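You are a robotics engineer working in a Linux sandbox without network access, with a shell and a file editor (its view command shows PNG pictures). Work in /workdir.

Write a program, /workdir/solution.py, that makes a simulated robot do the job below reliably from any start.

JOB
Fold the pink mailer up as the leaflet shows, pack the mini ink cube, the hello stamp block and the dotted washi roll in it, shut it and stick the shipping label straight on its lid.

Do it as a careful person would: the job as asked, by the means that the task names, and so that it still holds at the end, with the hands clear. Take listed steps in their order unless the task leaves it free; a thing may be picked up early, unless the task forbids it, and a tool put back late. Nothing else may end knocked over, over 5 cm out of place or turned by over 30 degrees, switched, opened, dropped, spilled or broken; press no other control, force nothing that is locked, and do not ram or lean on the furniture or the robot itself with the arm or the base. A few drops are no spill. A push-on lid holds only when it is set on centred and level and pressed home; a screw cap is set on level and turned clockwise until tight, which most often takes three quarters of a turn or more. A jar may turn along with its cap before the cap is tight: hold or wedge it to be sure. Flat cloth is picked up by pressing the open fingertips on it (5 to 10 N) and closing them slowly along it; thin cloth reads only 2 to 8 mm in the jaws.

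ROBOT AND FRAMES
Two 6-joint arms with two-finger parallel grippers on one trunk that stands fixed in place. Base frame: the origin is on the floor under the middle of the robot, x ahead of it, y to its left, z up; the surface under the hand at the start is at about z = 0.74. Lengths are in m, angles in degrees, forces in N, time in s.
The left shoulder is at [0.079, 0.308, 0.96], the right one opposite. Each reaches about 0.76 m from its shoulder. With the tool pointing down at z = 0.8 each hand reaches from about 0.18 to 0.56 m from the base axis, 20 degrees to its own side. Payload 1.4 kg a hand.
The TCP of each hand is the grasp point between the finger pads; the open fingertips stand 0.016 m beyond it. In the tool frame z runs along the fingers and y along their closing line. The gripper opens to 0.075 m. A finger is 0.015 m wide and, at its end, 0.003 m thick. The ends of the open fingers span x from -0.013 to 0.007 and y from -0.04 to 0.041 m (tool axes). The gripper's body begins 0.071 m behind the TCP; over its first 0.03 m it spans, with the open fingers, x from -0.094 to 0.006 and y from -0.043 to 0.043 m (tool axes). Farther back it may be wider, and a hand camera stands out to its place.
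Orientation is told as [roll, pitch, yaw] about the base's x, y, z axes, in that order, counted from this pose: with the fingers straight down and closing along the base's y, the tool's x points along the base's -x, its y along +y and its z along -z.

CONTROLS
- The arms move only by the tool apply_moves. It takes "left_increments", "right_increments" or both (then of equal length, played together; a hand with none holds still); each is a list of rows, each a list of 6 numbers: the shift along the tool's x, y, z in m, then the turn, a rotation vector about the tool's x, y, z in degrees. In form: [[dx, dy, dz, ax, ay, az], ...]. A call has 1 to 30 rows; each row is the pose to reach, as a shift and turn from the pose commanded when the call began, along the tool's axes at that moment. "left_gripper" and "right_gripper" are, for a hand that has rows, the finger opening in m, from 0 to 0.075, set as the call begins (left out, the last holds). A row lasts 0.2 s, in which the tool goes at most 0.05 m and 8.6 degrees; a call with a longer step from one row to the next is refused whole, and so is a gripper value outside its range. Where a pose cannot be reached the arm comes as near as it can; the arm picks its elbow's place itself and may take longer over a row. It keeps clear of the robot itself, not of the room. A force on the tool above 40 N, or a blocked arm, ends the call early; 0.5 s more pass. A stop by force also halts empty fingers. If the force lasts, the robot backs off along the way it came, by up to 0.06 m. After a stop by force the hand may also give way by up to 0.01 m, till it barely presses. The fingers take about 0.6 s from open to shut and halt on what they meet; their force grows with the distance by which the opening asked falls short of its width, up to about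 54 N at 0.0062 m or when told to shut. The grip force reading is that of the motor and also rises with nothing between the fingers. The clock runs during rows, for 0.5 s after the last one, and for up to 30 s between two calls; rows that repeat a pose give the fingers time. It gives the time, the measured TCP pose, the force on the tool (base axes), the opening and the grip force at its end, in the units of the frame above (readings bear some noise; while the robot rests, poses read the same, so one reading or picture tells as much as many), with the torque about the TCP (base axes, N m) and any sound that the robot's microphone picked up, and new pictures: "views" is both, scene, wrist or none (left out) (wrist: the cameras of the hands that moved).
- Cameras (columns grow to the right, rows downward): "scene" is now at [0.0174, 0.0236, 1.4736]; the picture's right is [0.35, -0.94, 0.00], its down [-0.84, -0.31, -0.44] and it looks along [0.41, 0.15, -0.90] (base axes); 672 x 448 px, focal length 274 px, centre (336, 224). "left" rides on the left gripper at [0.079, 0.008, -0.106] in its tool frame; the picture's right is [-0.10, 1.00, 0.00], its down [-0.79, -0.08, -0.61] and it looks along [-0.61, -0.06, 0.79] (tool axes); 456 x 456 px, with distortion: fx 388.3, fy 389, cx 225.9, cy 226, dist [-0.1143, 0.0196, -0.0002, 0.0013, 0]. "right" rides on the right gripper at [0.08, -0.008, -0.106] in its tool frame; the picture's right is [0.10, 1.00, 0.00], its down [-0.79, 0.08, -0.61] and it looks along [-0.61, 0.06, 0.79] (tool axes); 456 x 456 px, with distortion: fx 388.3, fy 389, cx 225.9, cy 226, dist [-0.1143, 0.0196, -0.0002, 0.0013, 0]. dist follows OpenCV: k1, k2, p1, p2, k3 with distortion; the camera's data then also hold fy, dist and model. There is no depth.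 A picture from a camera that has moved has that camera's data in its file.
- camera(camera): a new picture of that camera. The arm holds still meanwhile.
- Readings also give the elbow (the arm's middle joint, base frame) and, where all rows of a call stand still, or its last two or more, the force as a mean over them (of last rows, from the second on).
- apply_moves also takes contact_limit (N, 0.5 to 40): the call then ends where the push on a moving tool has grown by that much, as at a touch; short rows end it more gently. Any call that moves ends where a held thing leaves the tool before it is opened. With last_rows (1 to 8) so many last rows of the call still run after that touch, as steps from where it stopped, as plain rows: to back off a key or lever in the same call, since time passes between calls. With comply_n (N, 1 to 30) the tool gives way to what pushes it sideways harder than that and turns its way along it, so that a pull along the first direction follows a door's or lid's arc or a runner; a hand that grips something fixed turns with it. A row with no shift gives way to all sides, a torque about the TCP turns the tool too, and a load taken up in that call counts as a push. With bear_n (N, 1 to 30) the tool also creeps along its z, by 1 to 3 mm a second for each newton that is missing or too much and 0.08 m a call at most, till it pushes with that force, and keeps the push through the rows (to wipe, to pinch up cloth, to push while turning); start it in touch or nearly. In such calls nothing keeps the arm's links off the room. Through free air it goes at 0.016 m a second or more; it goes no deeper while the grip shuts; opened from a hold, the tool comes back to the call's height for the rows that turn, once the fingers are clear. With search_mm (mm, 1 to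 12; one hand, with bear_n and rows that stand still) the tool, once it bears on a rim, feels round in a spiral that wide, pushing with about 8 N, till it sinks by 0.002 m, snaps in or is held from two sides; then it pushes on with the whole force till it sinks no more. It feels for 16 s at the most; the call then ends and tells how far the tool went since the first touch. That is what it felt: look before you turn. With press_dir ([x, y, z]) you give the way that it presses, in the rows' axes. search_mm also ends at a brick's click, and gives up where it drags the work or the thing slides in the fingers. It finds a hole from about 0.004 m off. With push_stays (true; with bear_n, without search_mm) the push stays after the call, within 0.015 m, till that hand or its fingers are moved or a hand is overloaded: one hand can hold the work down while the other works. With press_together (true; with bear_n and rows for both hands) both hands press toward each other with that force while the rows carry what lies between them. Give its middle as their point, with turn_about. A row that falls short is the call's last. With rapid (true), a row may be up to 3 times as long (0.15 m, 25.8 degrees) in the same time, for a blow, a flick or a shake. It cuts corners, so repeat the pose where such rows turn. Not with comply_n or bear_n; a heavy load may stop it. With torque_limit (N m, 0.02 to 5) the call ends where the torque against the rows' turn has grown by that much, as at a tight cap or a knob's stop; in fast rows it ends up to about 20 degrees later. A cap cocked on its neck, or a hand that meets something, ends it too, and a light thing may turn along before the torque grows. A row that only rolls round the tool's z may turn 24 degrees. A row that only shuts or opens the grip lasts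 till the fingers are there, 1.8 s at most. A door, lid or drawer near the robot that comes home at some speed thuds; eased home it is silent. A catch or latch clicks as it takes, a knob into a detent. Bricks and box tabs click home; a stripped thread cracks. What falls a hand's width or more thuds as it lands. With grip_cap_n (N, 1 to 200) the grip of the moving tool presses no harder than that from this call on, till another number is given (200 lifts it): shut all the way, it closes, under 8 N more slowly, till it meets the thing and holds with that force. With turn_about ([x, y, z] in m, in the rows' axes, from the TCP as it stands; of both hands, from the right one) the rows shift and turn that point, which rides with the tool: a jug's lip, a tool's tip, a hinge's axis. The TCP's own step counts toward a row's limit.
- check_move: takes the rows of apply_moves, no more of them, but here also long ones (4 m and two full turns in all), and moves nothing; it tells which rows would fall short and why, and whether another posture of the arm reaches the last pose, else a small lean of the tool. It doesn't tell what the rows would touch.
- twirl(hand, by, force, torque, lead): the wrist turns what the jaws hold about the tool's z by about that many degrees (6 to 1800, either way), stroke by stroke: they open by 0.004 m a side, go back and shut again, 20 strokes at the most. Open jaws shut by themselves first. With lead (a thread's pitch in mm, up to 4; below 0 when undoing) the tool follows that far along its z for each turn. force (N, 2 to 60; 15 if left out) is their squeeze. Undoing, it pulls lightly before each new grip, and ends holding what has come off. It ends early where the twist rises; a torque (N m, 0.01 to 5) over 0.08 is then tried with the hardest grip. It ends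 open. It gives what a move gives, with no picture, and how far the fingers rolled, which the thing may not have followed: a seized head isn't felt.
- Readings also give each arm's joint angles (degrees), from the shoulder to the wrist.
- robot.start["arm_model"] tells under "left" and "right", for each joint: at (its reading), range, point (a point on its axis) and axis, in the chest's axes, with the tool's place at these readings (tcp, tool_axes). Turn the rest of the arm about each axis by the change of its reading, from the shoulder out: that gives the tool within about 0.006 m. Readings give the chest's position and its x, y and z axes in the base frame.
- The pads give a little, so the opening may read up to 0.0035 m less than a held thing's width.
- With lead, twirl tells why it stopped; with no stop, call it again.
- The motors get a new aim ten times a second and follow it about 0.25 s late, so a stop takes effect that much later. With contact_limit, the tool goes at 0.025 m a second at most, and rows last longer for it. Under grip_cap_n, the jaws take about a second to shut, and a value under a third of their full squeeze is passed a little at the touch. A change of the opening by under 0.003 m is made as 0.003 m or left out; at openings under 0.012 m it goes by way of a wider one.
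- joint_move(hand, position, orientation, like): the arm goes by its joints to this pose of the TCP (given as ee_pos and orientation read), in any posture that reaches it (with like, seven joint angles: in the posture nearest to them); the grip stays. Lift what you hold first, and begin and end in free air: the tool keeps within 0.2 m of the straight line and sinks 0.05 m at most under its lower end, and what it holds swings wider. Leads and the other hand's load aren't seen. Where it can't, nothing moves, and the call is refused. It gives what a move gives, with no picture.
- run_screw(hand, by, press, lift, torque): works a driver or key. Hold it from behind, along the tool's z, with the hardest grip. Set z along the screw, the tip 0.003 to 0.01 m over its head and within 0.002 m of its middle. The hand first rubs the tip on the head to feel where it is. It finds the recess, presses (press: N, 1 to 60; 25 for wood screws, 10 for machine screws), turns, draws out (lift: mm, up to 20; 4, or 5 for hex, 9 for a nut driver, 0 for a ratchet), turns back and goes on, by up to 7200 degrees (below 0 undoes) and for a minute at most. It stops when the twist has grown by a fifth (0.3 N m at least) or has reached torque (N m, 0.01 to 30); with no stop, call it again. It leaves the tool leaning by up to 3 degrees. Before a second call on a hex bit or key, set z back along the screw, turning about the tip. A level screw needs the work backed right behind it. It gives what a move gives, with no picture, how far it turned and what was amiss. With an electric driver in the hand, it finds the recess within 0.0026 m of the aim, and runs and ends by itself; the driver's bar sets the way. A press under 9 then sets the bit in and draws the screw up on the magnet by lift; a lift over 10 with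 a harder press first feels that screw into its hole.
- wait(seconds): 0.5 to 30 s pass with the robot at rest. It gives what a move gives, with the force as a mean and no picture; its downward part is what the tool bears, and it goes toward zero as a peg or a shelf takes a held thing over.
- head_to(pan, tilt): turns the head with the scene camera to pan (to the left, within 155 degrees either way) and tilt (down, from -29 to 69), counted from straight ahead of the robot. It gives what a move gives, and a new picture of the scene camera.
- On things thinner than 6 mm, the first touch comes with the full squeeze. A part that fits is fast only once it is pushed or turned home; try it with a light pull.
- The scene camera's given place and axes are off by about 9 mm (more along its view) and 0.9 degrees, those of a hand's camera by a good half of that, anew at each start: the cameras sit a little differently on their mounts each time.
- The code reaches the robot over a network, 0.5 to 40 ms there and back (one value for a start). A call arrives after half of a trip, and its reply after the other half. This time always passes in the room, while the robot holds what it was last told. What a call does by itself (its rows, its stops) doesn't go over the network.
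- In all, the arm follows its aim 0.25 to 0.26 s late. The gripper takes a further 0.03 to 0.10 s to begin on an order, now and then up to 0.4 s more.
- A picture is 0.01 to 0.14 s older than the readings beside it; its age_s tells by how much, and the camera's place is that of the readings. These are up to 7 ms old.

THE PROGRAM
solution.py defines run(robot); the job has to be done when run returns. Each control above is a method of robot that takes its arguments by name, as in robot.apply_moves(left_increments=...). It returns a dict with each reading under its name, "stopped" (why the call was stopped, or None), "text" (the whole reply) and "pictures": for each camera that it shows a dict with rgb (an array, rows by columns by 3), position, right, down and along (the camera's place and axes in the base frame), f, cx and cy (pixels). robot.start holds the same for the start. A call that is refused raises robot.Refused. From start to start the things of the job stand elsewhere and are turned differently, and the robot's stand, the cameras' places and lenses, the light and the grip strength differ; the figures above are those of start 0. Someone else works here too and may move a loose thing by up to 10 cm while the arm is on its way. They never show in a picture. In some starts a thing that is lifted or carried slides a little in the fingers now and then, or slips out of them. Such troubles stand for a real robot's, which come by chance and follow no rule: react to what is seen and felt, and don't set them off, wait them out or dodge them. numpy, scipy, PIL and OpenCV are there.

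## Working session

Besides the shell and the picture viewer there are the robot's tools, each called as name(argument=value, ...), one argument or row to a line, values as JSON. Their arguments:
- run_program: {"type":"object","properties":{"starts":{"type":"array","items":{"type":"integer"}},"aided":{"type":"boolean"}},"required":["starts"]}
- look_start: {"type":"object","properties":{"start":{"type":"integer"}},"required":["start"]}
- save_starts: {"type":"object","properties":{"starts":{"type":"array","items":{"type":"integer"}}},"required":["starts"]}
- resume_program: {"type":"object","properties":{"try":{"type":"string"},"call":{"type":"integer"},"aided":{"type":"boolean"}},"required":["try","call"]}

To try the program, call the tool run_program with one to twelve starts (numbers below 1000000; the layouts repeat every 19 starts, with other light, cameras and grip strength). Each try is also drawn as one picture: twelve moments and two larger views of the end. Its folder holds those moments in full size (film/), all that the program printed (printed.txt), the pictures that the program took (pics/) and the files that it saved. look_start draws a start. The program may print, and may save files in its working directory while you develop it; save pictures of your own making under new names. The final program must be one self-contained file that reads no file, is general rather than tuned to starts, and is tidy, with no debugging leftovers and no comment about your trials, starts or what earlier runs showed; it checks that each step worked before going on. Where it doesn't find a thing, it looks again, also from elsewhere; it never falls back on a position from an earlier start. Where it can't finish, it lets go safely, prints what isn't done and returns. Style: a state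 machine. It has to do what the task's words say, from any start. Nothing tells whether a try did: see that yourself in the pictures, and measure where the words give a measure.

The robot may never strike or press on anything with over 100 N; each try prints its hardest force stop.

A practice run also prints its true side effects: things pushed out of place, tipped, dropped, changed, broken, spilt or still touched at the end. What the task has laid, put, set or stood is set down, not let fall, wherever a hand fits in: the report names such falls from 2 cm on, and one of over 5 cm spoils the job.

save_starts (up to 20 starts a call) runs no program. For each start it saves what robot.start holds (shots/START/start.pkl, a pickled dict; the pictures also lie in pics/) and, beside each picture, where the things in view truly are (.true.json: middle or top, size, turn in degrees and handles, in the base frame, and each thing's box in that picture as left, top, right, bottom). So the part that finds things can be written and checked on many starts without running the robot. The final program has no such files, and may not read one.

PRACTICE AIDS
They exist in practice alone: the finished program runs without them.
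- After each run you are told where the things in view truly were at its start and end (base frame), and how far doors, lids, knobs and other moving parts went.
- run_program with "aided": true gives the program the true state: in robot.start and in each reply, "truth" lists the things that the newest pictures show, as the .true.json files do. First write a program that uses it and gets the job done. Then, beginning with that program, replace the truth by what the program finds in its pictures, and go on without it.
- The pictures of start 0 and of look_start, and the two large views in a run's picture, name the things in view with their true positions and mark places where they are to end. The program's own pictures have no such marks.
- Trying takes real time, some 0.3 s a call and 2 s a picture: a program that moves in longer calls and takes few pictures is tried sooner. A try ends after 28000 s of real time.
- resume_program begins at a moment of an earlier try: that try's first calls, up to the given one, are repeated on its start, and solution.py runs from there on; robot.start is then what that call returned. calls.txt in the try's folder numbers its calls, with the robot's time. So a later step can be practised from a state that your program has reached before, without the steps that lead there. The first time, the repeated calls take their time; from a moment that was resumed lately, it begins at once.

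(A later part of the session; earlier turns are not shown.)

```bash
cd /workdir && cat $(dev/last)/log.txt | cut -c1-200; ls $(dev/last)/pics/*.png
```

```text
[41] look ls box [352.    1.1   0.3] T352,1,1 agr 0.93/236 
[43] L0 F3 l[-107.7   23.9   -1.6] e[-0.3 -1.1 -1.1] g0.0 T352,1,1 
[44] pushed l[-105.1   23.2   -1.4] e[ 1.2 -1.8 -0.9] g0.0 T352,1,1 
[45] a3 l[-104.8   23.     0.6] e[ 1.4 -2.  -1.7] g0.0 T352,1,1 front:2
[46] a7 l[-104.8   22.7    2. ] e[ 1.1 -2.3 -4. ] g0.0 T352,1,1 front:3
[47] a15 l[-94.9  18.7  11.5] e[ 9.6 -6.3 -1.7] g0.0 T352,1,1 
[49] L0 F6 l[-107.8   24.1   -1.6] e[-0.5 -0.9 -1.1] g0.0 T352,1,1 
[50] pushed l[-104.2   22.1   -1.3] e[ 2.1 -2.9 -0.8] g0.0 T352,1,1 
[51] a3 l[-104.    22.1    0.5] e[ 2.2 -2.9 -1.8] g0.0 T352,1,1 front:1
[53] look lr box [352.    1.1   0.3] T352,1,1 agr 0.01/1 front=0(1)
[54] a7 l[-104.2   22.     3.4] e[ 1.8 -3.  -2.6] g0.0 T352,1,1 front:4
[55] a15 l[-103.1   22.1    7.8] e[ 1.4 -2.9 -5.4] g0.0 T352,1,1 front:9
[57] L0 F9 l[-107.6   23.6   -1.5] e[-0.3 -1.4 -1. ] g0.0 T352,1,1 
[58] pushed l[-103.5   22.1   -1.5] e[ 2.8 -2.9 -1. ] g0.0 T352,1,1 
[59] a3 l[-103.3   22.     0.1] e[ 2.9 -3.  -2.1] g0.0 T352,1,1 front:1
[60] a7 l[-103.    22.2    2.2] e[ 2.9 -2.8 -3.7] g0.0 T352,1,1 front:4
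[61] a15 l[-102.3   21.7    8.2] e[ 2.2 -3.3 -5. ] g0.0 T352,1,1 front:10
[63] L10 F3 l[-110.    25.1   -0.8] e[-2.7  0.1 -0.3] g0.0 T352,1,1 
[64] pushed l[-105.1   22.5   -1.1] e[ 1.2 -2.5 -0.6] g0.0 T352,1,1 
[65] a3 l[-104.6   22.2   -0.1] e[ 1.6 -2.8 -2.4] g0.0 T352,1,1 
[67] L10 F6 l[-107.9   22.8   -1.2] e[-0.6 -2.2 -0.7] g0.0 T352,1,1 
[68] pushed l[-104.    20.9   -0.7] e[ 2.3 -4.1 -0.2] g0.0 T352,1,1 
[69] a3 l[-103.9   20.7    0.9] e[ 2.3 -4.3 -1.4] g0.0 T352,1,1 front:1
[70] a7 l[-103.9   20.7    2. ] e[ 2.1 -4.3 -4. ] g0.0 T352,1,1 front:2
[71] a15 l[-103.3   20.7    8.1] e[ 1.2 -4.3 -5.1] g0.0 T352,1,1 front:9
[73] L-5 F6 l[-106.3   25.1   -1.6] e[ 1.   0.1 -1.1] g0.0 T352,1,1 
[74] pushed l[-104.    24.1   -1.3] e[ 2.4 -0.9 -0.8] g0.0 T352,1,1 
[75] a3 l[-103.4   23.8    1.7] e[ 2.8 -1.2 -0.5] g0.0 T352,1,1 front:2
[76] a7 l[-103.3   23.6    4.1] e[ 2.6 -1.4 -1.9] g0.0 T352,1,1 front:5
[77] a15 l[-102.3   23.9    8.8] e[ 2.2 -1.1 -4.4] g0.0 T352,1,1 front:10
/workdir/runs/015_start1/pics/047_scene.png
/workdir/runs/015_start1/pics/052_left.png
/workdir/runs/015_start1/pics/053_scene.png
/workdir/runs/015_start1/pics/065_left.png
/workdir/runs/015_start1/pics/066_right.png
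```

```bash
cd /workdir && cat > dev/e2.py <<'E'
def main(robot):
    j=restore(robot); b=j.body; tr=j.tracker; B=tr.box
    H=lambda z:B@stance((25,-15,z),-180,45,-90)
    def P(a,r,dz=0): return B@stance((-51.5-r*cos(a)-1.8,25+np.interp(a,(70,90),(0,17)),r*sin(a)+dz),90,np.interp(a,(50,110),(0,25)),90)
    def F(a,n,t=2.2): return vec(n*cos(a)+t*sin(a),-n*cos(a)/8,t*cos(a)-n*sin(a))
    def arc(*ar,**k): b.move('left',*[P(a,r) for a,r in ar],push=[F(a,0) for a,r in ar],**k)
    b.swing({'right':H(30),'left':P(0,62,30)},grips={'left':0,'right':0})
    b.move('right',H(4),speed=40); b.move('right',H(2),push=(0,0,-16)); j.look('left','scene')
    b.move('left',P(0,58,1),speed=50); b.move('left',P(0,54,-.5),speed=20,push=(.5,0,-1)); b.move('left',P(0,51,-1),push=(9,-1,-1)); st(j,'pushed')
    for A in((3,6,9,12,16,20,25,30),(35,40,45,50),(55,60,65,70)):
        b.move('left',*[P(a,51,-1) for a in A],speed=60,push=[F(a,np.interp(a,(20,70),(9,3))) for a in A]); st(j,str(A[-1]),['left']); assert ang('front')>15
    arc((80,45),(90,40)); st(j,'90',['left']); b.move('left',P(80,50),P(30,70)); st(j,'off',[])
    b.move('left',P(20,60),P(40,45)); arc((50,42),(60,40),(70,40),(80,40),(90,40)); st(j,'90',['left']); b.note(j.robot.wait(seconds=20)); st(j,'90',['left']);  b.move('left',P(80,50),P(30,70)); st(j,'off',[])
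    b.move('left',P(20,60),P(40,45)); arc(*[(a,40) for a in range(50,171,10)]); st(j,'170',['left']); b.move('left',P(180,40,3),push=(0,0,-5)); st(j,'5N',['left']); b.move('left',P(180,40,3),push=(0,0,-10)); st(j,'10N',['left']); sync(j,'left','scene','right')
    b.move('left',*[P(a,40) for a in range(170,59,-10)]); st(j,'off',[]); sync(j,'left','scene','right'); checkpoint(j,'front')
    b.move('left',P(70,70),P(110,70),P(115,45))
    for a in(75,60,40,20):
        b.move('left',P(90,45),P(a,45)); st(j,f'back{a}',['left']);b.move('left',P(90,45),P(110,45)); st(j,'off',[])
E
dev/build.py dev/e2.py runs/007_start1/c0036.pkl
```

```text
(no output)
```

resume_program(
  try="007_start1",
  call=36,
  aided=true,
)

```text
start 1: the program ran to its end; ended at 73 s after 9 calls; force stops 0; side effects: km box is still touched; picture: runs/016_start1/film.png
truly, at the start (base frame, m): pink mailer middle [0.352, 0.001, 0.75], turned -89.0 degrees; mini ink cube middle [0.571, 0.204, 0.758], turned 100.0 degrees; pink mailer inside top [0.356, 0.001, 0.752], turned -89.0 degrees; hello stamp block middle [0.514, 0.273, 0.758], turned 81.0 degrees; dotted washi roll middle [0.395, 0.386, 0.757], turned 137.0 degrees; shipping label middle [0.446, -0.313, 0.824], turned -89.0 degrees; pink mailer right front ear middle [0.277, -0.102, 0.75], turned to -0.0 degrees (shut 90.0, open 0.0); pink mailer front wall middle [0.274, 0.0, 0.75], turned to 0.0 degrees (shut 90.0, open 0.0); pink mailer right outer wall middle [0.353, -0.109, 0.75], turned to 0.0 degrees (shut 90.0, open 0.0); pink mailer right wall top middle [0.354, -0.139, 0.75], turned to -0.0 degrees (shut 90.0, open 0.0); pink mailer right inner wall middle [0.354, -0.168, 0.75], turned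 to -0.0 degrees (shut 90.0, open 0.0); pink mailer right back ear middle [0.43, -0.1, 0.75], turned to 0.0 degrees (shut 90.0, open 0.0); pink mailer left front ear middle [0.274, 0.102, 0.75], turned to -0.0 degrees (shut 90.0, open 0.0); pink mailer back wall middle [0.43, 0.002, 0.75], turned to -0.0 degrees (shut 90.0, open 0.0); green project mat middle [0.427, 0.002, 0.744], turned -89.0 degrees; pink mailer left inner wall middle [0.35, 0.17, 0.75], turned to -0.0 degrees (shut 90.0, open 0.0)
truly, at the end (base frame, m): pink mailer middle [0.353, 0.001, 0.75], turned -90.0 degrees; mini ink cube middle [0.571, 0.204, 0.758], turned 100.0 degrees; pink mailer inside top [0.357, 0.001, 0.752], turned -90.0 degrees; hello stamp block middle [0.514, 0.273, 0.758], turned 81.0 degrees; shipping label middle [0.446, -0.313, 0.824], turned -89.0 degrees; pink mailer front wall middle [0.275, 0.001, 0.75], turned to -0.0 degrees (shut 90.0, open 0.0); green project mat middle [0.427, 0.002, 0.744], turned -89.0 degrees; pink mailer back wall middle [0.431, 0.002, 0.751], turned to 0.0 degrees (shut 90.0, open 0.0); pink mailer right outer wall middle [0.354, -0.109, 0.751], turned to 0.1 degrees (shut 90.0, open 0.0); pink mailer right back ear middle [0.43, -0.101, 0.751], turned to 0.0 degrees (shut 90.0, open 0.0); pink mailer left front ear middle [0.276, 0.103, 0.75], turned to 0.0 degrees (shut 90.0, open 0.0); pink mailer right wall top middle [0.354, -0.139, 0.751], turned to -0.0 degrees (shut 90.0, open 0.0); pink mailer right front ear middle [0.277, -0.102, 0.751], turned to 0.0 degrees (shut 90.0, open 0.0); pink mailer left outer wall middle [0.352, 0.111, 0.751], turned to 0.1 degrees (shut 90.0, open 0.0); pink mailer lid middle [0.508, 0.002, 0.751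], turned to -0.0 degrees (shut 90.0, open 0.0); pink mailer left back ear middle [0.429, 0.104, 0.751], turned to 0.0 degrees (shut 90.0, open 0.0)
truly, parts that move: pink mailer right front ear turns from 90 (shut) to 0 (open) degrees: -0 at the start, -0 to -0 on the way, 0 at the end; pink mailer front wall turns from 90 (shut) to 0 (open) degrees: 0 at the start, 0 to 0 on the way, -0 at the end; pink mailer right outer wall turns from 90 (shut) to 0 (open) degrees: 0 at the start, 0 to 0.1 on the way, 0.1 at the end; pink mailer right wall top turns from 90 (shut) to 0 (open) degrees: -0 at the start, -0 to -0 on the way, -0 at the end; pink mailer right inner wall turns from 90 (shut) to 0 (open) degrees: -0 at the start, -0 to -0 on the way, -0 at the end; pink mailer right back ear turns from 90 (shut) to 0 (open) degrees: 0 at the start, 0 to 0 on the way, 0 at the end; pink mailer left front ear turns from 90 (shut) to 0 (open) degrees: -0 at the start, -0 to -0 on the way, 0 at the end; pink mailer back wall turns from 90 (shut) to 0 (open) degrees: -0 at the start, -0 to -0 on the way, 0 at the end
```

```bash
cd /workdir && cat $(dev/last)/log.txt | cut -c1-200; ls $(dev/last)/*.jpg | tr '\n' ' '
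```

```text
[41] look ls box [352.    1.1   0.3] T352,1,1 agr 0.94/229 
[44] pushed l[-102.9   22.3   -0.8] e[ 1.4 -2.7  0.2] g0.0 r[ 21.7 -17.4  -2. ] e[-3.3 -2.4 -4. ] g0.0 T352,1,1 
[45] 30 l[-51.6   5.3  29.7] e[ 45.9 -19.7   5.2] g0.0 T353,1,0 
Traceback (most recent call last):
  File "solution.py", line 927, in run
    try: main(robot)
         ~~~~^^^^^^^
  File "solution.py", line 941, in main
    b.move('left',*[P(a,51,-1) for a in A],speed=60,push=[F(a,np.interp(a,(20,70),(9,3))) for a in A]); st(j,str(A[-1]),['left']); assert ang('front')>15
                                                                                                                                          ^^^^^^^^^^^^^^^
AssertionError

/workdir/runs/016_start1/o0041l.jpg /workdir/runs/016_start1/o0041s.jpg 
```

```bash
cd /workdir && python3 - <<'E'
s=open('dev/e2.py').read()
a=s.index("    b.move('left',P(0,58,1)"); z=s.index("    arc((80,45)")
s=s[:a]+'''    for N,t,L in((6,0,0),(9,0,0),(6,0,-10),(6,0,15),(12,0,0)):
        def Q(a): 
            p=P(a,52,-1); return about(p[:3,3],-L*min(1,a/8 if L>0 else 1)*EY)@p
        b.move('left',P(0,62,30),P(0,62,10),P(0,58,1),speed=50); b.move('left',P(0,54,-.5),speed=20,push=(.5,0,-1)); b.move('left',Q(0),push=(N,-N/8,-1)); out=f'N{N} L{L}'
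        for a in(3,6,9,12,15,18,21,24,28,32,36,42,50,60,70):
            b.move('left',Q(a),push=F(a/2,np.interp(a,(30,70),(N,2)),t)); p=(inverse(B)@b.pose('left'))[:3,3]; out+=f" {a}:{ang('front'):.1f}({p[0]:.0f},{p[2]:.1f})"
            if a>8 and ang('front')<a/2-4: break
        log(out)
        if ang('front')>30: break
    assert ang('front')>30
'''+s[z:]
open('dev/e2.py','w').write(s)
E
dev/build.py dev/e2.py runs/007_start1/c0036.pkl
```

```text
(no output)
```

resume_program(
  try="007_start1",
  call=36,
  aided=true,
)

```text
start 1: the program ran to its end; ended at 113 s after 58 calls; force stops 0; side effects: km box is still touched; picture: runs/017_start1/film.png
truly, at the start (base frame, m): pink mailer middle [0.352, 0.001, 0.75], turned -89.0 degrees; mini ink cube middle [0.571, 0.204, 0.758], turned 100.0 degrees; pink mailer inside top [0.356, 0.001, 0.752], turned -89.0 degrees; hello stamp block middle [0.514, 0.273, 0.758], turned 81.0 degrees; dotted washi roll middle [0.395, 0.386, 0.757], turned 137.0 degrees; shipping label middle [0.446, -0.313, 0.824], turned -89.0 degrees; pink mailer right front ear middle [0.277, -0.102, 0.75], turned to -0.0 degrees (shut 90.0, open 0.0); pink mailer front wall middle [0.274, 0.0, 0.75], turned to 0.0 degrees (shut 90.0, open 0.0); pink mailer right outer wall middle [0.353, -0.109, 0.75], turned to 0.0 degrees (shut 90.0, open 0.0); pink mailer right wall top middle [0.354, -0.139, 0.75], turned to -0.0 degrees (shut 90.0, open 0.0); pink mailer right inner wall middle [0.354, -0.168, 0.75], turned to -0.0 degrees (shut 90.0, open 0.0); pink mailer right back ear middle [0.43, -0.1, 0.75], turned to 0.0 degrees (shut 90.0, open 0.0); pink mailer left front ear middle [0.274, 0.102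, 0.75], turned to -0.0 degrees (shut 90.0, open 0.0); pink mailer back wall middle [0.43, 0.002, 0.75], turned to -0.0 degrees (shut 90.0, open 0.0); green project mat middle [0.427, 0.002, 0.744], turned -89.0 degrees; pink mailer left inner wall middle [0.35, 0.17, 0.75], turned to -0.0 degrees (shut 90.0, open 0.0)
truly, at the end (base frame, m): pink mailer middle [0.36, 0.0, 0.75], turned -92.0 degrees; mini ink cube middle [0.571, 0.204, 0.758], turned 100.0 degrees; pink mailer inside top [0.364, 0.0, 0.752], turned -92.0 degrees; hello stamp block middle [0.514, 0.273, 0.758], turned 81.0 degrees; shipping label middle [0.446, -0.313, 0.824], turned -89.0 degrees; green project mat middle [0.427, 0.002, 0.744], turned -89.0 degrees; pink mailer front wall middle [0.282, 0.002, 0.75], turned to -0.0 degrees (shut 90.0, open 0.0); pink mailer back wall middle [0.438, -0.002, 0.751], turned to 0.0 degrees (shut 90.0, open 0.0); pink mailer right outer wall middle [0.357, -0.11, 0.751], turned to 0.1 degrees (shut 90.0, open 0.0); pink mailer right back ear middle [0.434, -0.104, 0.751], turned to 0.1 degrees (shut 90.0, open 0.0); pink mailer right wall top middle [0.356, -0.14, 0.751], turned to -0.0 degrees (shut 90.0, open 0.0); pink mailer right front ear middle [0.28, -0.1, 0.75], turned to 0.0 degrees (shut 90.0, open 0.0); pink mailer left front ear middle [0.286, 0.105, 0.75], turned to 0.0 degrees (shut 90.0, open 0.0); pink mailer left outer wall middle [0.363, 0.11, 0.751], turned to 0.1 degrees (shut 90.0, open 0.0); pink mailer lid middle [0.514, -0.004, 0.751], turned to -0.0 degrees (shut 90.0, open 0.0); pink mailer left back ear middle [0.439, 0.1, 0.751], turned to 0.0 degrees (shut 90.0, open 0.0)
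truly, parts that move: pink mailer right front ear turns from 90 (shut) to 0 (open) degrees: -0 at the start, -0 to -0 on the way, 0 at the end; pink mailer front wall turns from 90 (shut) to 0 (open) degrees: 0 at the start, 0 to 13 on the way, -0 at the end; pink mailer right outer wall turns from 90 (shut) to 0 (open) degrees: 0 at the start, 0 to 0.1 on the way, 0.1 at the end; pink mailer right wall top turns from 90 (shut) to 0 (open) degrees: -0 at the start, -0 to -0 on the way, -0 at the end; pink mailer right inner wall turns from 90 (shut) to 0 (open) degrees: -0 at the start, -0 to -0 on the way, -0 at the end; pink mailer right back ear turns from 90 (shut) to 0 (open) degrees: 0 at the start, 0 to 0.1 on the way, 0.1 at the end; pink mailer left front ear turns from 90 (shut) to 0 (open) degrees: -0 at the start, -0 to -0 on the way, 0 at the end; pink mailer back wall turns from 90 (shut) to 0 (open) degrees: -0 at the start, -0 to -0 on the way, 0 at the end
```

```bash
cd /workdir && cat $(dev/last)/log.txt | cut -c1-400; ls $(dev/last) | grep jpg | tr '\n' ' '
```

```text
[41] look ls box [352.    1.1   0.3] T352,1,1 agr 0.93/229 
N6 L0 3:0.1(-104,-0.7) 6:1.5(-104,0.9) 9:4.0(-104,2.8) 12:5.5(-103,4.5) 15:7.5(-103,6.2) 18:9.0(-103,7.6) 21:11.1(-102,9.4) 24:-0.0(-72,21.3)
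N9 L0 3:1.4(-103,0.5) 6:2.1(-103,1.0) 9:3.4(-103,2.4) 12:5.5(-102,4.3) 15:7.1(-102,5.8) 18:9.3(-102,7.7) 21:-0.0(-58,21.5)
N6 L-10 3:1.0(-102,0.2) 6:1.1(-102,0.2) 9:2.8(-101,1.8) 12:4.0(-101,3.2) 15:6.6(-101,5.5) 18:8.5(-100,7.5) 21:10.1(-100,8.9) 24:12.3(-99,10.7) 28:-0.0(-70,20.4)
N6 L15 3:0.6(-100,-0.3) 6:2.8(-100,1.7) 9:4.9(-100,4.2) 12:0.6(-80,18.0)
N12 L0 3:0.8(-99,-0.3) 6:1.6(-99,0.3) 9:3.7(-99,2.4) 12:5.4(-99,4.0) 15:6.7(-99,5.0) 18:9.3(-98,7.5) 21:12.0(-94,10.8) 24:12.1(-93,11.1) 28:13.0(-93,12.2) 32:-0.0(-35,35.6)
Traceback (most recent call last):
  File "solution.py", line 927, in run
    try: main(robot)
         ~~~~^^^^^^^
  File "solution.py", line 948, in main
    assert ang('front')>30
           ^^^^^^^^^^^^^^^
AssertionError

o0041l.jpg o0041s.jpg 
```

```bash
cd /workdir && python3 - <<'E'
s=open('dev/e2.py').read()
a=s.index("    for N,t,L in"); z=s.index("    assert ang('front')>30")
s=s[:a]+'''    for N,g,L,D in((6,0,-20,1),(5,0,-5,12),(4,50,3,1),(6,50,3,1),(6,50,3,10),(8,50,10,1),(6,50,20,5),(8,75,2,3)):
        def Q(a,r=52,dz=-1): 
            p=P(a,r-1.8*(g>0),dz); return about(p[:3,3],-L*EY)@p@frame((0,g/2,0))
        b.move('left',Q(0,62,30),gap=g); b.move('left',Q(0,62,10),Q(0,58,1),speed=50); b.move('left',Q(0,54,-.5),speed=20,push=(.5,0,-1))
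        if D>1: b.move('left',Q(0,54),push=(0,0,-D))
        b.move('left',Q(0),push=(N,-N/8,-D)); out=f'N{N} g{g} L{L} D{D}'
        for a in(3,7,11,15,18,21,24,28,32,36,42,50,60,70):
            b.move('left',Q(a),push=F(a/2,np.interp(a,(30,70),(N,2)),0)); p=(inverse(B)@b.pose('left')@frame((0,-g/2,0)))[:3,3]; out+=f" {a}:{ang('front'):.1f}({p[2]:.1f})"
            if a>8 and ang('front')<a/2-4: break
        log(out)
        if ang('front')>30: break
    b.move('left',Q(60,90),P(60,90),gap=0); b.move('left',P(20,70),P(20,55),P(45,48),P(70,45))
'''+s[z:]
open('dev/e2.py','w').write(s)
E
dev/build.py dev/e2.py runs/007_start1/c0036.pkl
```

```text
(no output)
```

resume_program(
  try="007_start1",
  call=36,
  aided=true,
)

```text
start 1: the program ran to its end; ended at 72 s after 9 calls; force stops 0; side effects: km box is still touched; km box front is still touched; picture: runs/018_start1/film.png
truly, at the start (base frame, m): pink mailer middle [0.352, 0.001, 0.75], turned -89.0 degrees; mini ink cube middle [0.571, 0.204, 0.758], turned 100.0 degrees; pink mailer inside top [0.356, 0.001, 0.752], turned -89.0 degrees; hello stamp block middle [0.514, 0.273, 0.758], turned 81.0 degrees; dotted washi roll middle [0.395, 0.386, 0.757], turned 137.0 degrees; shipping label middle [0.446, -0.313, 0.824], turned -89.0 degrees; pink mailer right front ear middle [0.277, -0.102, 0.75], turned to -0.0 degrees (shut 90.0, open 0.0); pink mailer front wall middle [0.274, 0.0, 0.75], turned to 0.0 degrees (shut 90.0, open 0.0); pink mailer right outer wall middle [0.353, -0.109, 0.75], turned to 0.0 degrees (shut 90.0, open 0.0); pink mailer right wall top middle [0.354, -0.139, 0.75], turned to -0.0 degrees (shut 90.0, open 0.0); pink mailer right inner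 wall middle [0.354, -0.168, 0.75], turned to -0.0 degrees (shut 90.0, open 0.0); pink mailer right back ear middle [0.43, -0.1, 0.75], turned to 0.0 degrees (shut 90.0, open 0.0); pink mailer left front ear middle [0.274, 0.102, 0.75], turned to -0.0 degrees (shut 90.0, open 0.0); pink mailer back wall middle [0.43, 0.002, 0.75], turned to -0.0 degrees (shut 90.0, open 0.0); green project mat middle [0.427, 0.002, 0.744], turned -89.0 degrees; pink mailer left inner wall middle [0.35, 0.17, 0.75], turned to -0.0 degrees (shut 90.0, open 0.0)
truly, at the end (base frame, m): pink mailer middle [0.352, 0.001, 0.75], turned -89.0 degrees; mini ink cube middle [0.571, 0.204, 0.758], turned 100.0 degrees; pink mailer inside top [0.356, 0.001, 0.752], turned -89.0 degrees; hello stamp block middle [0.514, 0.273, 0.758], turned 81.0 degrees; dotted washi roll middle [0.395, 0.386, 0.757], turned 137.0 degrees; shipping label middle [0.446, -0.313, 0.824], turned -89.0 degrees; pink mailer front wall middle [0.274, 0.0, 0.75], turned to -0.0 degrees (shut 90.0, open 0.0); green project mat middle [0.427, 0.002, 0.744], turned -89.0 degrees; pink mailer back wall middle [0.43, 0.002, 0.75], turned to 0.0 degrees (shut 90.0, open 0.0); pink mailer left front ear middle [0.274, 0.102, 0.75], turned to -0.0 degrees (shut 90.0, open 0.0); pink mailer right outer wall middle [0.353, -0.109, 0.75], turned to 0.0 degrees (shut 90.0, open 0.0); pink mailer right back ear middle [0.43, -0.1, 0.75], turned to 0.0 degrees (shut 90.0, open 0.0); pink mailer right wall top middle [0.354, -0.139, 0.75], turned to -0.0 degrees (shut 90.0, open 0.0); pink mailer right front ear middle [0.277, -0.102, 0.75], turned to 0.0 degrees (shut 90.0, open 0.0); pink mailer left outer wall middle [0.351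, 0.111, 0.75], turned to 0.0 degrees (shut 90.0, open 0.0); pink mailer lid middle [0.506, 0.003, 0.75], turned to -0.0 degrees (shut 90.0, open 0.0)
truly, parts that move: pink mailer right front ear turns from 90 (shut) to 0 (open) degrees: -0 at the start, -0 to -0 on the way, 0 at the end; pink mailer front wall turns from 90 (shut) to 0 (open) degrees: 0 at the start, 0 to 0 on the way, -0 at the end; pink mailer right outer wall turns from 90 (shut) to 0 (open) degrees: 0 at the start, 0 to 0 on the way, 0 at the end; pink mailer right wall top turns from 90 (shut) to 0 (open) degrees: -0 at the start, -0 to -0 on the way, -0 at the end; pink mailer right inner wall turns from 90 (shut) to 0 (open) degrees: -0 at the start, -0 to -0 on the way, -0 at the end; pink mailer right back ear turns from 90 (shut) to 0 (open) degrees: 0 at the start, 0 to 0 on the way, 0 at the end; pink mailer left front ear turns from 90 (shut) to 0 (open) degrees: -0 at the start, -0 to -0 on the way, -0 at the end; pink mailer back wall turns from 90 (shut) to 0 (open) degrees: -0 at the start, -0 to -0 on the way, 0 at the end
```

```bash
cd /workdir && cat $(dev/last)/log.txt | cut -c1-400; ls $(dev/last) | grep jpg | tr '\n' ' '
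```

```text
[41] look ls box [352.    1.1   0.3] T352,1,1 agr 0.94/229 
  call 45 apply_moves {'left hand out of reach, approached as far as the arm can': 'row 1 (row 1: the arm would meet the other arm; short by 0.037 m and 8.0 degrees)'}
^^^^^^^^^^^^^^^^^^
  File "solution.py", line 759, in follow
    self.play(joint_paths, pushes, grips, **options)
    ~~~~~~~~~^^^^^^^^^^^^^^^^^^^^^^^^^^^^^^^^^^^^^^^
  File "solution.py", line 746, in play
    self.send(commands, grips, **options)
    ~~~~~~~~~^^^^^^^^^^^^^^^^^^^^^^^^^^^^
  File "solution.py", line 731, in send
    raise Trouble(f"a move was cut short ({problem}: {self.reply.get(problem, '')})")
<run_path>.Trouble: a move was cut short (left hand out of reach, approached as far as the arm can: row 1 (row 1: the arm would meet the other arm; short by 0.037 m and 8.0 degrees))

o0041l.jpg o0041s.jpg 
```

```bash
cd /workdir && sed -i 's/(6,0,-20,1),//; s/(25,-15,z),-180,45,-90/(25,-15,z),-180,52,-90/' dev/e2.py && dev/build.py dev/e2.py runs/007_start1/c0036.pkl
```

```text
(no output)
```

resume_program(
  try="007_start1",
  call=36,
  aided=true,
)

```text
start 1: the program ran to its end; ended at 143 s after 94 calls; force stops 0; side effects: km box is still touched; picture: runs/019_start1/film.png
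truly, at the start (base frame, m): pink mailer middle [0.352, 0.001, 0.75], turned -89.0 degrees; mini ink cube middle [0.571, 0.204, 0.758], turned 100.0 degrees; pink mailer inside top [0.356, 0.001, 0.752], turned -89.0 degrees; hello stamp block middle [0.514, 0.273, 0.758], turned 81.0 degrees; dotted washi roll middle [0.395, 0.386, 0.757], turned 137.0 degrees; shipping label middle [0.446, -0.313, 0.824], turned -89.0 degrees; pink mailer right front ear middle [0.277, -0.102, 0.75], turned to -0.0 degrees (shut 90.0, open 0.0); pink mailer front wall middle [0.274, 0.0, 0.75], turned to 0.0 degrees (shut 90.0, open 0.0); pink mailer right outer wall middle [0.353, -0.109, 0.75], turned to 0.0 degrees (shut 90.0, open 0.0); pink mailer right wall top middle [0.354, -0.139, 0.75], turned to -0.0 degrees (shut 90.0, open 0.0); pink mailer right inner wall middle [0.354, -0.168, 0.75], turned to -0.0 degrees (shut 90.0, open 0.0); pink mailer right back ear middle [0.43, -0.1, 0.75], turned to 0.0 degrees (shut 90.0, open 0.0); pink mailer left front ear middle [0.274, 0.102, 0.75], turned to -0.0 degrees (shut 90.0, open 0.0); pink mailer back wall middle [0.43, 0.002, 0.75], turned to -0.0 degrees (shut 90.0, open 0.0); green project mat middle [0.427, 0.002, 0.744], turned -89.0 degrees; pink mailer left inner wall middle [0.35, 0.17, 0.75], turned to -0.0 degrees (shut 90.0, open 0.0)
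truly, at the end (base frame, m): pink mailer middle [0.356, 0.002, 0.75], turned -91.0 degrees; mini ink cube middle [0.572, 0.204, 0.758], turned 100.0 degrees; pink mailer inside top [0.36, 0.002, 0.752], turned -91.0 degrees; hello stamp block middle [0.514, 0.273, 0.758], turned 81.0 degrees; dotted washi roll middle [0.395, 0.386, 0.757], turned 137.0 degrees; shipping label middle [0.446, -0.313, 0.824], turned -89.0 degrees; pink mailer front wall middle [0.279, 0.003, 0.755], turned to 10.9 degrees (shut 90.0, open 0.0); green project mat middle [0.427, 0.002, 0.744], turned -89.0 degrees; pink mailer back wall middle [0.435, 0.0, 0.751], turned to 0.1 degrees (shut 90.0, open 0.0); pink mailer right outer wall middle [0.354, -0.108, 0.751], turned to 0.1 degrees (shut 90.0, open 0.0); pink mailer right back ear middle [0.431, -0.102, 0.751], turned to 0.1 degrees (shut 90.0, open 0.0); pink mailer left front ear middle [0.282, 0.106, 0.755], turned to 0.0 degrees (shut 90.0, open 0.0); pink mailer right wall top middle [0.354, -0.138, 0.751], turned to 0.0 degrees (shut 90.0, open 0.0); pink mailer right front ear middle [0.278, -0.099, 0.755], turned to 0.0 degrees (shut 90.0, open 0.0); pink mailer left outer wall middle [0.358, 0.112, 0.751], turned to 0.1 degrees (shut 90.0, open 0.0); pink mailer lid middle [0.511, -0.001, 0.751], turned to -0.0 degrees (shut 90.0, open 0.0)
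truly, parts that move: pink mailer right front ear turns from 90 (shut) to 0 (open) degrees: -0 at the start, -0 to -0 on the way, 0 at the end; pink mailer front wall turns from 90 (shut) to 0 (open) degrees: 0 at the start, 0 to 32.1 on the way, 10.9 at the end; pink mailer right outer wall turns from 90 (shut) to 0 (open) degrees: 0 at the start, 0 to 0.1 on the way, 0.1 at the end; pink mailer right wall top turns from 90 (shut) to 0 (open) degrees: -0 at the start, -0 to -0 on the way, 0 at the end; pink mailer right inner wall turns from 90 (shut) to 0 (open) degrees: -0 at the start, -0 to -0 on the way, -0 at the end; pink mailer right back ear turns from 90 (shut) to 0 (open) degrees: 0 at the start, 0 to 0.1 on the way, 0.1 at the end; pink mailer left front ear turns from 90 (shut) to 0 (open) degrees: -0 at the start, -0 to -0 on the way, 0 at the end; pink mailer back wall turns from 90 (shut) to 0 (open) degrees: -0 at the start, -0 to 0.1 on the way, 0.1 at the end
```

```bash
cd /workdir && cat $(dev/last)/log.txt | cut -c1-400; ls $(dev/last) | grep jpg | tr '\n' ' '
```

```text
[41] look ls box [352.    1.1   0.3] T352,1,1 agr 0.91/222 
N5 g0 L-5 D12 3:0.1(-0.8) 7:3.2(2.1) 11:5.7(4.4) 15:8.5(6.8) 18:9.6(8.0) 21:11.3(9.8) 24:12.7(11.2) 28:-0.0(22.6)
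N4 g50 L3 D1 3:0.8(0.2) 7:1.8(1.2) 11:4.5(3.6) 15:8.5(7.2) 18:9.7(8.6) 21:-0.0(10.4)
N6 g50 L3 D1 3:0.6(-0.1) 7:2.1(1.3) 11:4.7(3.6) 15:6.4(5.3) 18:8.6(7.4) 21:10.4(9.1) 24:11.7(10.4) 28:-0.0(24.0)
N6 g50 L3 D10 3:0.0(-0.5) 7:1.9(1.3) 11:4.3(3.5) 15:7.0(5.8) 18:8.6(7.4) 21:10.0(8.8) 24:12.1(10.9) 28:13.2(11.9) 32:-0.0(27.6)
N8 g50 L10 D1 3:0.1(0.0) 7:1.7(1.7) 11:3.9(3.9) 15:7.4(6.8) 18:9.6(8.8) 21:10.4(9.5) 24:11.2(11.1) 28:-0.0(26.0)
N6 g50 L20 D5 3:0.1(1.3) 7:1.6(2.9) 11:1.0(15.7)
N8 g75 L2 D3 3:0.9(-0.8) 7:0.9(-0.8) 11:3.8(2.1) 15:6.9(4.7) 18:7.9(5.9) 21:9.5(7.2) 24:11.0(8.6) 28:13.0(10.6) 32:15.8(13.6) 36:19.1(16.4) 42:23.9(20.6) 50:32.1(27.2) 60:10.9(39.9)
Traceback (most recent call last):
  File "solution.py", line 927, in run
    try: main(robot)
         ~~~~^^^^^^^
  File "solution.py", line 951, in main
    assert ang('front')>30
           ^^^^^^^^^^^^^^^
AssertionError

o0041l.jpg o0041s.jpg 
```

```bash
cd /workdir && python3 - <<'E'
s=open('dev/e2.py').read()
a=s.index("    for N,g,L,D in"); z=s.index("    b.move('left',Q(60,90)")
s=s[:a]+'''    def Q(a,r=52,dz=-1): 
        p=P(a,r-1.8*(g>0),dz); return about(p[:3,3],-L*EY)@p@frame((0,g/2,0))
    def seat(N):
        b.move('left',Q(0,58,3),Q(0,57,0),speed=50); b.move('left',Q(0,54,-.5),speed=20,push=(.5,0,-1)); b.move('left',Q(0),push=(N,-N/8,-1))
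    g,L=0,0
    for a in(5,7,9,12):
        seat(4); b.move('left',Q(a),speed=20,push=(4,-.5,0)); top=ang('front'); b.move('left',*[Q(a)]*5,Q(a,56),push=[(f,0,0) for f in(3,2,1.3,.6,0,0)]); log('prelift',a,top,ang('front'))
    for N,g,L in((6,0,0),(7,0,-5),(6,50,3),(8,75,2)):
        b.move('left',Q(0,62,30),gap=g)
        seat(4); b.move('left',Q(7),speed=20,push=(4,-.5,0)); b.move('left',*[Q(7)]*5,Q(7,56),push=[(f,0,0) for f in(3,2,1.3,.6,0,0)]); out=f"N{N} g{g} L{L} pre {ang('front')}"
        seat(N); out+=f" seated {ang('front')}"
        for a in(7,15,21,24,28,32,36,42,50,60,70):
            b.move('left',Q(a),speed=20,push=F(a/2,np.interp(a,(30,70),(N,4)),0)); p=(inverse(B)@b.pose('left')@frame((0,-g/2,0)))[:3,3]; out+=f" {a}:{ang('front'):.1f}({p[2]:.1f})"
            if a>8 and ang('front')<a/2-4: break
        log(out)
        if ang('front')>30: break
'''+s[z:]
s=s.replace("b.move('left',P(20,70),P(20,55),P(45,48),P(70,45))","st(j,'rest',[]); b.move('left',P(20,70),P(3,60),P(3,52)); A=range(10,71,10); b.move('left',*[P(a,48) for a in A],push=[F(a/2,4) for a in A])")
open('dev/e2.py','w').write(s)
E
dev/build.py dev/e2.py runs/007_start1/c0036.pkl
```

```text
(no output)
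```

resume_program(
  try="007_start1",
  call=36,
  aided=true,
)

```text
start 1: the program ran to its end; ended at 185 s after 95 calls; force stops 0; side effects: km box is still touched; picture: runs/020_start1/film.png
truly, at the start (base frame, m): pink mailer middle [0.352, 0.001, 0.75], turned -89.0 degrees; mini ink cube middle [0.571, 0.204, 0.758], turned 100.0 degrees; pink mailer inside top [0.356, 0.001, 0.752], turned -89.0 degrees; hello stamp block middle [0.514, 0.273, 0.758], turned 81.0 degrees; dotted washi roll middle [0.395, 0.386, 0.757], turned 137.0 degrees; shipping label middle [0.446, -0.313, 0.824], turned -89.0 degrees; pink mailer right front ear middle [0.277, -0.102, 0.75], turned to -0.0 degrees (shut 90.0, open 0.0); pink mailer front wall middle [0.274, 0.0, 0.75], turned to 0.0 degrees (shut 90.0, open 0.0); pink mailer right outer wall middle [0.353, -0.109, 0.75], turned to 0.0 degrees (shut 90.0, open 0.0); pink mailer right wall top middle [0.354, -0.139, 0.75], turned to -0.0 degrees (shut 90.0, open 0.0); pink mailer right inner wall middle [0.354, -0.168, 0.75], turned to -0.0 degrees (shut 90.0, open 0.0); pink mailer right back ear middle [0.43, -0.1, 0.75], turned to 0.0 degrees (shut 90.0, open 0.0); pink mailer left front ear middle [0.274, 0.102, 0.75], turned to -0.0 degrees (shut 90.0, open 0.0); pink mailer back wall middle [0.43, 0.002, 0.75], turned to -0.0 degrees (shut 90.0, open 0.0); green project mat middle [0.427, 0.002, 0.744], turned -89.0 degrees; pink mailer left inner wall middle [0.35, 0.17, 0.75], turned to -0.0 degrees (shut 90.0, open 0.0)
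truly, at the end (base frame, m): pink mailer middle [0.354, 0.002, 0.75], turned -90.0 degrees; mini ink cube middle [0.572, 0.204, 0.758], turned 100.0 degrees; pink mailer inside top [0.358, 0.002, 0.752], turned -90.0 degrees; hello stamp block middle [0.514, 0.273, 0.758], turned 81.0 degrees; dotted washi roll middle [0.395, 0.386, 0.757], turned 137.0 degrees; shipping label middle [0.446, -0.313, 0.824], turned -89.0 degrees; green project mat middle [0.427, 0.002, 0.744], turned -89.0 degrees; pink mailer back wall middle [0.432, 0.002, 0.751], turned to 0.1 degrees (shut 90.0, open 0.0); pink mailer front wall middle [0.286, 0.002, 0.771], turned to 51.8 degrees (shut 90.0, open 0.0); pink mailer left front ear middle [0.285, 0.104, 0.769], turned to -5.3 degrees (shut 90.0, open 0.0); pink mailer right outer wall middle [0.354, -0.108, 0.751], turned to 0.0 degrees (shut 90.0, open 0.0); pink mailer left outer wall middle [0.353, 0.112, 0.751], turned to 0.0 degrees (shut 90.0, open 0.0); pink mailer right back ear middle [0.431, -0.1, 0.751], turned to 0.0 degrees (shut 90.0, open 0.0); pink mailer left wall top middle [0.353, 0.142, 0.751], turned to -0.0 degrees (shut 90.0, open 0.0); pink mailer right wall top middle [0.354, -0.138, 0.751], turned to -0.0 degrees (shut 90.0, open 0.0); pink mailer right front ear middle [0.285, -0.1, 0.769], turned to -5.3 degrees (shut 90.0, open 0.0)
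truly, parts that move: pink mailer right front ear turns from 90 (shut) to 0 (open) degrees: -0 at the start, -22.5 to -0 on the way, -5.3 at the end; pink mailer front wall turns from 90 (shut) to 0 (open) degrees: 0 at the start, 0 to 145 on the way, 51.8 at the end; pink mailer right outer wall turns from 90 (shut) to 0 (open) degrees: 0 at the start, 0 to 0.1 on the way, 0 at the end; pink mailer right wall top turns from 90 (shut) to 0 (open) degrees: -0 at the start, -0 to -0 on the way, -0 at the end; pink mailer right inner wall turns from 90 (shut) to 0 (open) degrees: -0 at the start, -0 to -0 on the way, -0 at the end; pink mailer right back ear turns from 90 (shut) to 0 (open) degrees: 0 at the start, 0 to 0 on the way, 0 at the end; pink mailer left front ear turns from 90 (shut) to 0 (open) degrees: -0 at the start, -22.5 to -0 on the way, -5.3 at the end; pink mailer back wall turns from 90 (shut) to 0 (open) degrees: -0 at the start, -0 to 0.2 on the way, 0.1 at the end
```

```bash
cd /workdir && cat $(dev/last)/log.txt | cut -c1-400; ls $(dev/last) | grep jpg | tr '\n' ' '
```

```text
[41] look ls box [352.    1.1   0.3] T352,1,1 agr 0.91/223 
prelift 5 0.6 1.2
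prelift 7 3.2 1.0
prelift 9 5.2 1.3
prelift 12 8.0 0.8
N6 g0 L0 pre 1.4 seated 1.3 7:3.5(1.4) 15:8.8(6.4) 21:13.5(10.8) 24:14.3(11.7) 28:15.0(12.8) 32:18.9(16.5) 36:23.4(20.2) 42:29.3(25.4) 50:37.7(31.0) 60:14.2(44.5)
N7 g0 L-5 pre 15.8 seated 15.7 7:19.7(2.8) 15:26.8(8.7) 21:32.6(13.5) 24:33.9(14.4) 28:37.9(17.6) 32:42.2(20.8) 36:48.6(24.8) 42:51.0(26.6) 50:59.7(31.6) 60:66.5(36.0) 70:70.3(39.4)
[101] rest  T353,2,0 front:33
[104] 90 l[-52.1  24.5  45.6] e[  1.2 -17.5   5.6] g0.0 T354,2,0 front:91
[105] off  T354,2,0 front:44
[107] 90 l[-52.   25.8  44.6] e[  1.3 -16.2   4.6] g0.0 T354,2,0 front:91
[108] 90 l[-51.9  26.   44.6] e[  1.4 -16.    4.6] g0.0 T354,2,0 front:91
[109] off  T354,2,0 front:53
[111] 170 l[-25.9  32.3  23.1] e[-12.   -9.7  16.1] g0.0 T354,2,0 front:140 lfe:-10 rfe:-10
[112] 5N l[-26.9  32.9  20.6] e[-13.6  -9.1  17.6] g0.0 T354,2,0 front:142 lfe:-16 rfe:-16
[113] 10N l[-28.5  33.   17.4] e[-15.2  -9.   14.4] g0.0 T354,2,0 front:145 lfe:-22 rfe:-22
[117] look lsr box [354.    2.1  -0.2] T354,2,0 agr 0.76/359 front=145(145) lfe=-21(-22) rfe=-22(-22)
[118] off  T354,2,0 front:78 lfe:-9 rfe:-9
[122] look lsr box [354.2   2.   -0.3] T354,2,0 agr 0.58/209 front=79(78) lo=-2(0) lt=-1 li=-1 lfe=-8(-9) rfe=-9(-9)
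== checkpoint 122 front t=168.5
[124] back75 l[-64.5  30.4  42.3] e[ 2.9  2.7 -1.2] g0.0 T354,2,0 front:69 lfe:-9 rfe:-9
[125] off  T354,2,0 front:69 lfe:-9 rfe:-9
[126] back60 l[-74.4  25.2  39.5] e[3.8 1.9 0.5] g0.0 T354,2,0 front:57 lfe:-9 rfe:-9
[127] off  T354,2,0 front:61 lfe:-9 rfe:-9
[128] back40 l[-82.   26.6  29.8] e[8.2 3.4 0.8] g0.0 T354,2,0 front:42 lfe:-5 rfe:-5
[129] off  T354,2,0 front:61 lfe:-5 rfe:-5
[130] back20 l[-86.1  28.6  17.4] e[12.   5.5  2. ] g0.0 T354,2,0 front:24 lfe:-2 rfe:-2
[131] off  T354,2,0 front:52 lfe:-5 rfe:-5
o0041l.jpg o0041s.jpg o0117l.jpg o0117r.jpg o0117s.jpg o0122l.jpg o0122r.jpg o0122s.jpg 
```

```bash
cd /workdir && cp dev/e2.py dev/e_front.py && cat > dev/e2.py <<'E'
def main(robot):
    j=restore(robot); b=j.body; tr=j.tracker; B=tr.box
    def P(a,r,dz=0): return B@stance((-51.5-r*cos(a)-1.8,30,r*sin(a)+dz),90,15,90)
    def F(a,t=4): return vec(t*sin(a),0,t*cos(a))
    b.view('scene')
    for top in(105,120,135):
        for w in(0,0,5,15,30,60):
            A=np.linspace(75,top,6); b.move('left',*[P(a,43) for a in A],push=[F(a,(a-70)/16) for a in A]); t=ang('front')
            for k in range(-(-w//30)): b.note(j.robot.wait(seconds=min(w,30)))
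            t2=ang('front'); e=(b.pose('left')-b.goal('left'))[:3,3]
            b.move('left',*[P(a,43) for a in A[::-1]],P(55,48)); log(top,w,t,t2,e,'->',ang('front'))
    b.note(j.robot.wait(seconds=30)); st(j,'30s',[])
    P=lambda y,z,l=0:B@stance((72,y,z),180,l,90)
    b.move('left',shifted(b.goal('left'),40*EZ)); b.swing({'left':P(135,80)}); b.view('scene')
    b.move('left',P(135,20),P(133,1),speed=50); b.move('left',P(130,-.5),speed=20,push=(0,-.5,-1)); b.move('left',P(129,-.5),push=(0,-4,-1))
    A=(5,10,15,20,30,35); b.move('left',*[P(82+47*cos(a),47*sin(a)-.5) for a in A],push=[(0,-4*cos(a),-2*sin(a)) for a in A]); st(j,'ear',['left'])
E
dev/build.py dev/e2.py runs/020_start1/c0122.pkl
```

```text
(no output)
```

resume_program(
  try="020_start1",
  call=122,
  aided=true,
)

```text
start 1: the program ran to its end; ended at 621 s after 60 calls; force stops 0; side effects: km box is still touched; km box left back ear is still touched; picture: runs/021_start1/film.png
truly, at the start (base frame, m): pink mailer middle [0.352, 0.001, 0.75], turned -89.0 degrees; mini ink cube middle [0.571, 0.204, 0.758], turned 100.0 degrees; pink mailer inside top [0.356, 0.001, 0.752], turned -89.0 degrees; hello stamp block middle [0.514, 0.273, 0.758], turned 81.0 degrees; dotted washi roll middle [0.395, 0.386, 0.757], turned 137.0 degrees; shipping label middle [0.446, -0.313, 0.824], turned -89.0 degrees; pink mailer right front ear middle [0.277, -0.102, 0.75], turned to -0.0 degrees (shut 90.0, open 0.0); pink mailer front wall middle [0.274, 0.0, 0.75], turned to 0.0 degrees (shut 90.0, open 0.0); pink mailer right outer wall middle [0.353, -0.109, 0.75], turned to 0.0 degrees (shut 90.0, open 0.0); pink mailer right wall top middle [0.354, -0.139, 0.75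], turned to -0.0 degrees (shut 90.0, open 0.0); pink mailer right inner wall middle [0.354, -0.168, 0.75], turned to -0.0 degrees (shut 90.0, open 0.0); pink mailer right back ear middle [0.43, -0.1, 0.75], turned to 0.0 degrees (shut 90.0, open 0.0); pink mailer left front ear middle [0.274, 0.102, 0.75], turned to -0.0 degrees (shut 90.0, open 0.0); pink mailer back wall middle [0.43, 0.002, 0.75], turned to -0.0 degrees (shut 90.0, open 0.0); green project mat middle [0.427, 0.002, 0.744], turned -89.0 degrees; pink mailer left inner wall middle [0.35, 0.17, 0.75], turned to -0.0 degrees (shut 90.0, open 0.0)
truly, at the end (base frame, m): pink mailer middle [0.355, 0.003, 0.75], turned -90.0 degrees; mini ink cube middle [0.572, 0.205, 0.758], turned 100.0 degrees; pink mailer inside top [0.359, 0.003, 0.752], turned -90.0 degrees; hello stamp block middle [0.514, 0.273, 0.758], turned 81.0 degrees; dotted washi roll middle [0.396, 0.386, 0.757], turned 137.0 degrees; shipping label middle [0.447, -0.312, 0.824], turned -89.0 degrees; pink mailer left back ear middle [0.432, 0.103, 0.759], turned to 23.4 degrees (shut 90.0, open 0.0); green project mat middle [0.427, 0.002, 0.744], turned -89.0 degrees; pink mailer back wall middle [0.433, 0.002, 0.75], turned to 0.0 degrees (shut 90.0, open 0.0); pink mailer left wall top middle [0.355, 0.142, 0.751], turned to -0.0 degrees (shut 90.0, open 0.0); pink mailer left outer wall middle [0.355, 0.113, 0.751], turned to 0.0 degrees (shut 90.0, open 0.0); pink mailer front wall middle [0.299, 0.003, 0.776], turned to 80.1 degrees (shut 90.0, open 0.0); pink mailer right outer wall middle [0.354, -0.107, 0.75], turned to 0.0 degrees (shut 90.0, open 0.0); pink mailer left inner wall middle [0.356, 0.171, 0.751], turned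 to -0.0 degrees (shut 90.0, open 0.0); pink mailer right back ear middle [0.431, -0.1, 0.751], turned to 0.0 degrees (shut 90.0, open 0.0); pink mailer left lid wing middle [0.51, 0.093, 0.75], turned to -0.0 degrees (shut 90.0, open 0.0)
truly, parts that move: pink mailer right front ear turns from 90 (shut) to 0 (open) degrees: -0 at the start, -22.5 to -0 on the way, -8.6 at the end; pink mailer front wall turns from 90 (shut) to 0 (open) degrees: 0 at the start, 0 to 145 on the way, 80.1 at the end; pink mailer right outer wall turns from 90 (shut) to 0 (open) degrees: 0 at the start, 0 to 0.1 on the way, 0 at the end; pink mailer right wall top turns from 90 (shut) to 0 (open) degrees: -0 at the start, -0 to -0 on the way, -0 at the end; pink mailer right inner wall turns from 90 (shut) to 0 (open) degrees: -0 at the start, -0 to -0 on the way, -0 at the end; pink mailer right back ear turns from 90 (shut) to 0 (open) degrees: 0 at the start, 0 to 0 on the way, 0 at the end; pink mailer left front ear turns from 90 (shut) to 0 (open) degrees: -0 at the start, -22.5 to -0 on the way, -8.6 at the end; pink mailer back wall turns from 90 (shut) to 0 (open) degrees: -0 at the start, -0 to 0.4 on the way, 0 at the end
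```

```bash
cd /workdir && cat $(dev/last)/log.txt | cut -c1-400; dev/mont.py 3 1 runs/020_start1/o0117{l,r,s}.jpg runs/020_start1/o0122{l,r,s}.jpg
```

```text
105 0 110.6 110.6 [ 1.7  0.2 -0.8] -> 78.5
105 0 110.4 110.4 [ 1.7 -0.8 -0.6] -> 78.4
105 5 111.1 111.1 [ 2.   0.8 -1.4] -> 78.4
105 15 110.0 110.7 [ 1.9 -0.4 -1.3] -> 78.5
105 30 111.2 111.2 [ 1.8  1.4 -2.3] -> 78.5
105 60 109.8 109.8 [ 1.2  1.2 -1.4] -> 78.5
120 0 127.7 127.7 [ 2.1  0.4 -2.9] -> 78.5
120 0 126.9 126.9 [ 1.9  0.6 -2.7] -> 78.5
120 5 124.4 124.4 [ 0.1  0.4 -2.1] -> 78.5
120 15 125.8 125.8 [ 1.4  1.  -1.8] -> 78.5
120 30 127.6 127.6 [ 2.3  0.6 -2.9] -> 78.4
120 60 126.2 126.2 [ 1.9 -0.8 -2. ] -> 78.4
135 0 138.7 138.7 [-0.7 -0.4 -1.9] -> 78.8
135 0 139.1 139.1 [ 0.  -1.  -1.6] -> 79.1
135 5 138.8 138.9 [ 0.  -0.8 -1.7] -> 79.9
135 15 138.7 138.4 [-0.4 -0.1 -1.4] -> 79.9
135 30 139.0 139.0 [ 0.3 -0.  -1.3] -> 80.1
135 60 138.8 138.8 [ 0.5 -0.3 -1.5] -> 80.1
[175] 30s  T355,3,0 front:80 lfe:-9 rfe:-9
[182] ear l[ 72.3 123.2  18.5] e[ 0.3  2.8 -7.9] g0.0 T355,3,0 front:80 lbe:23
(912, 1368, 3)
```

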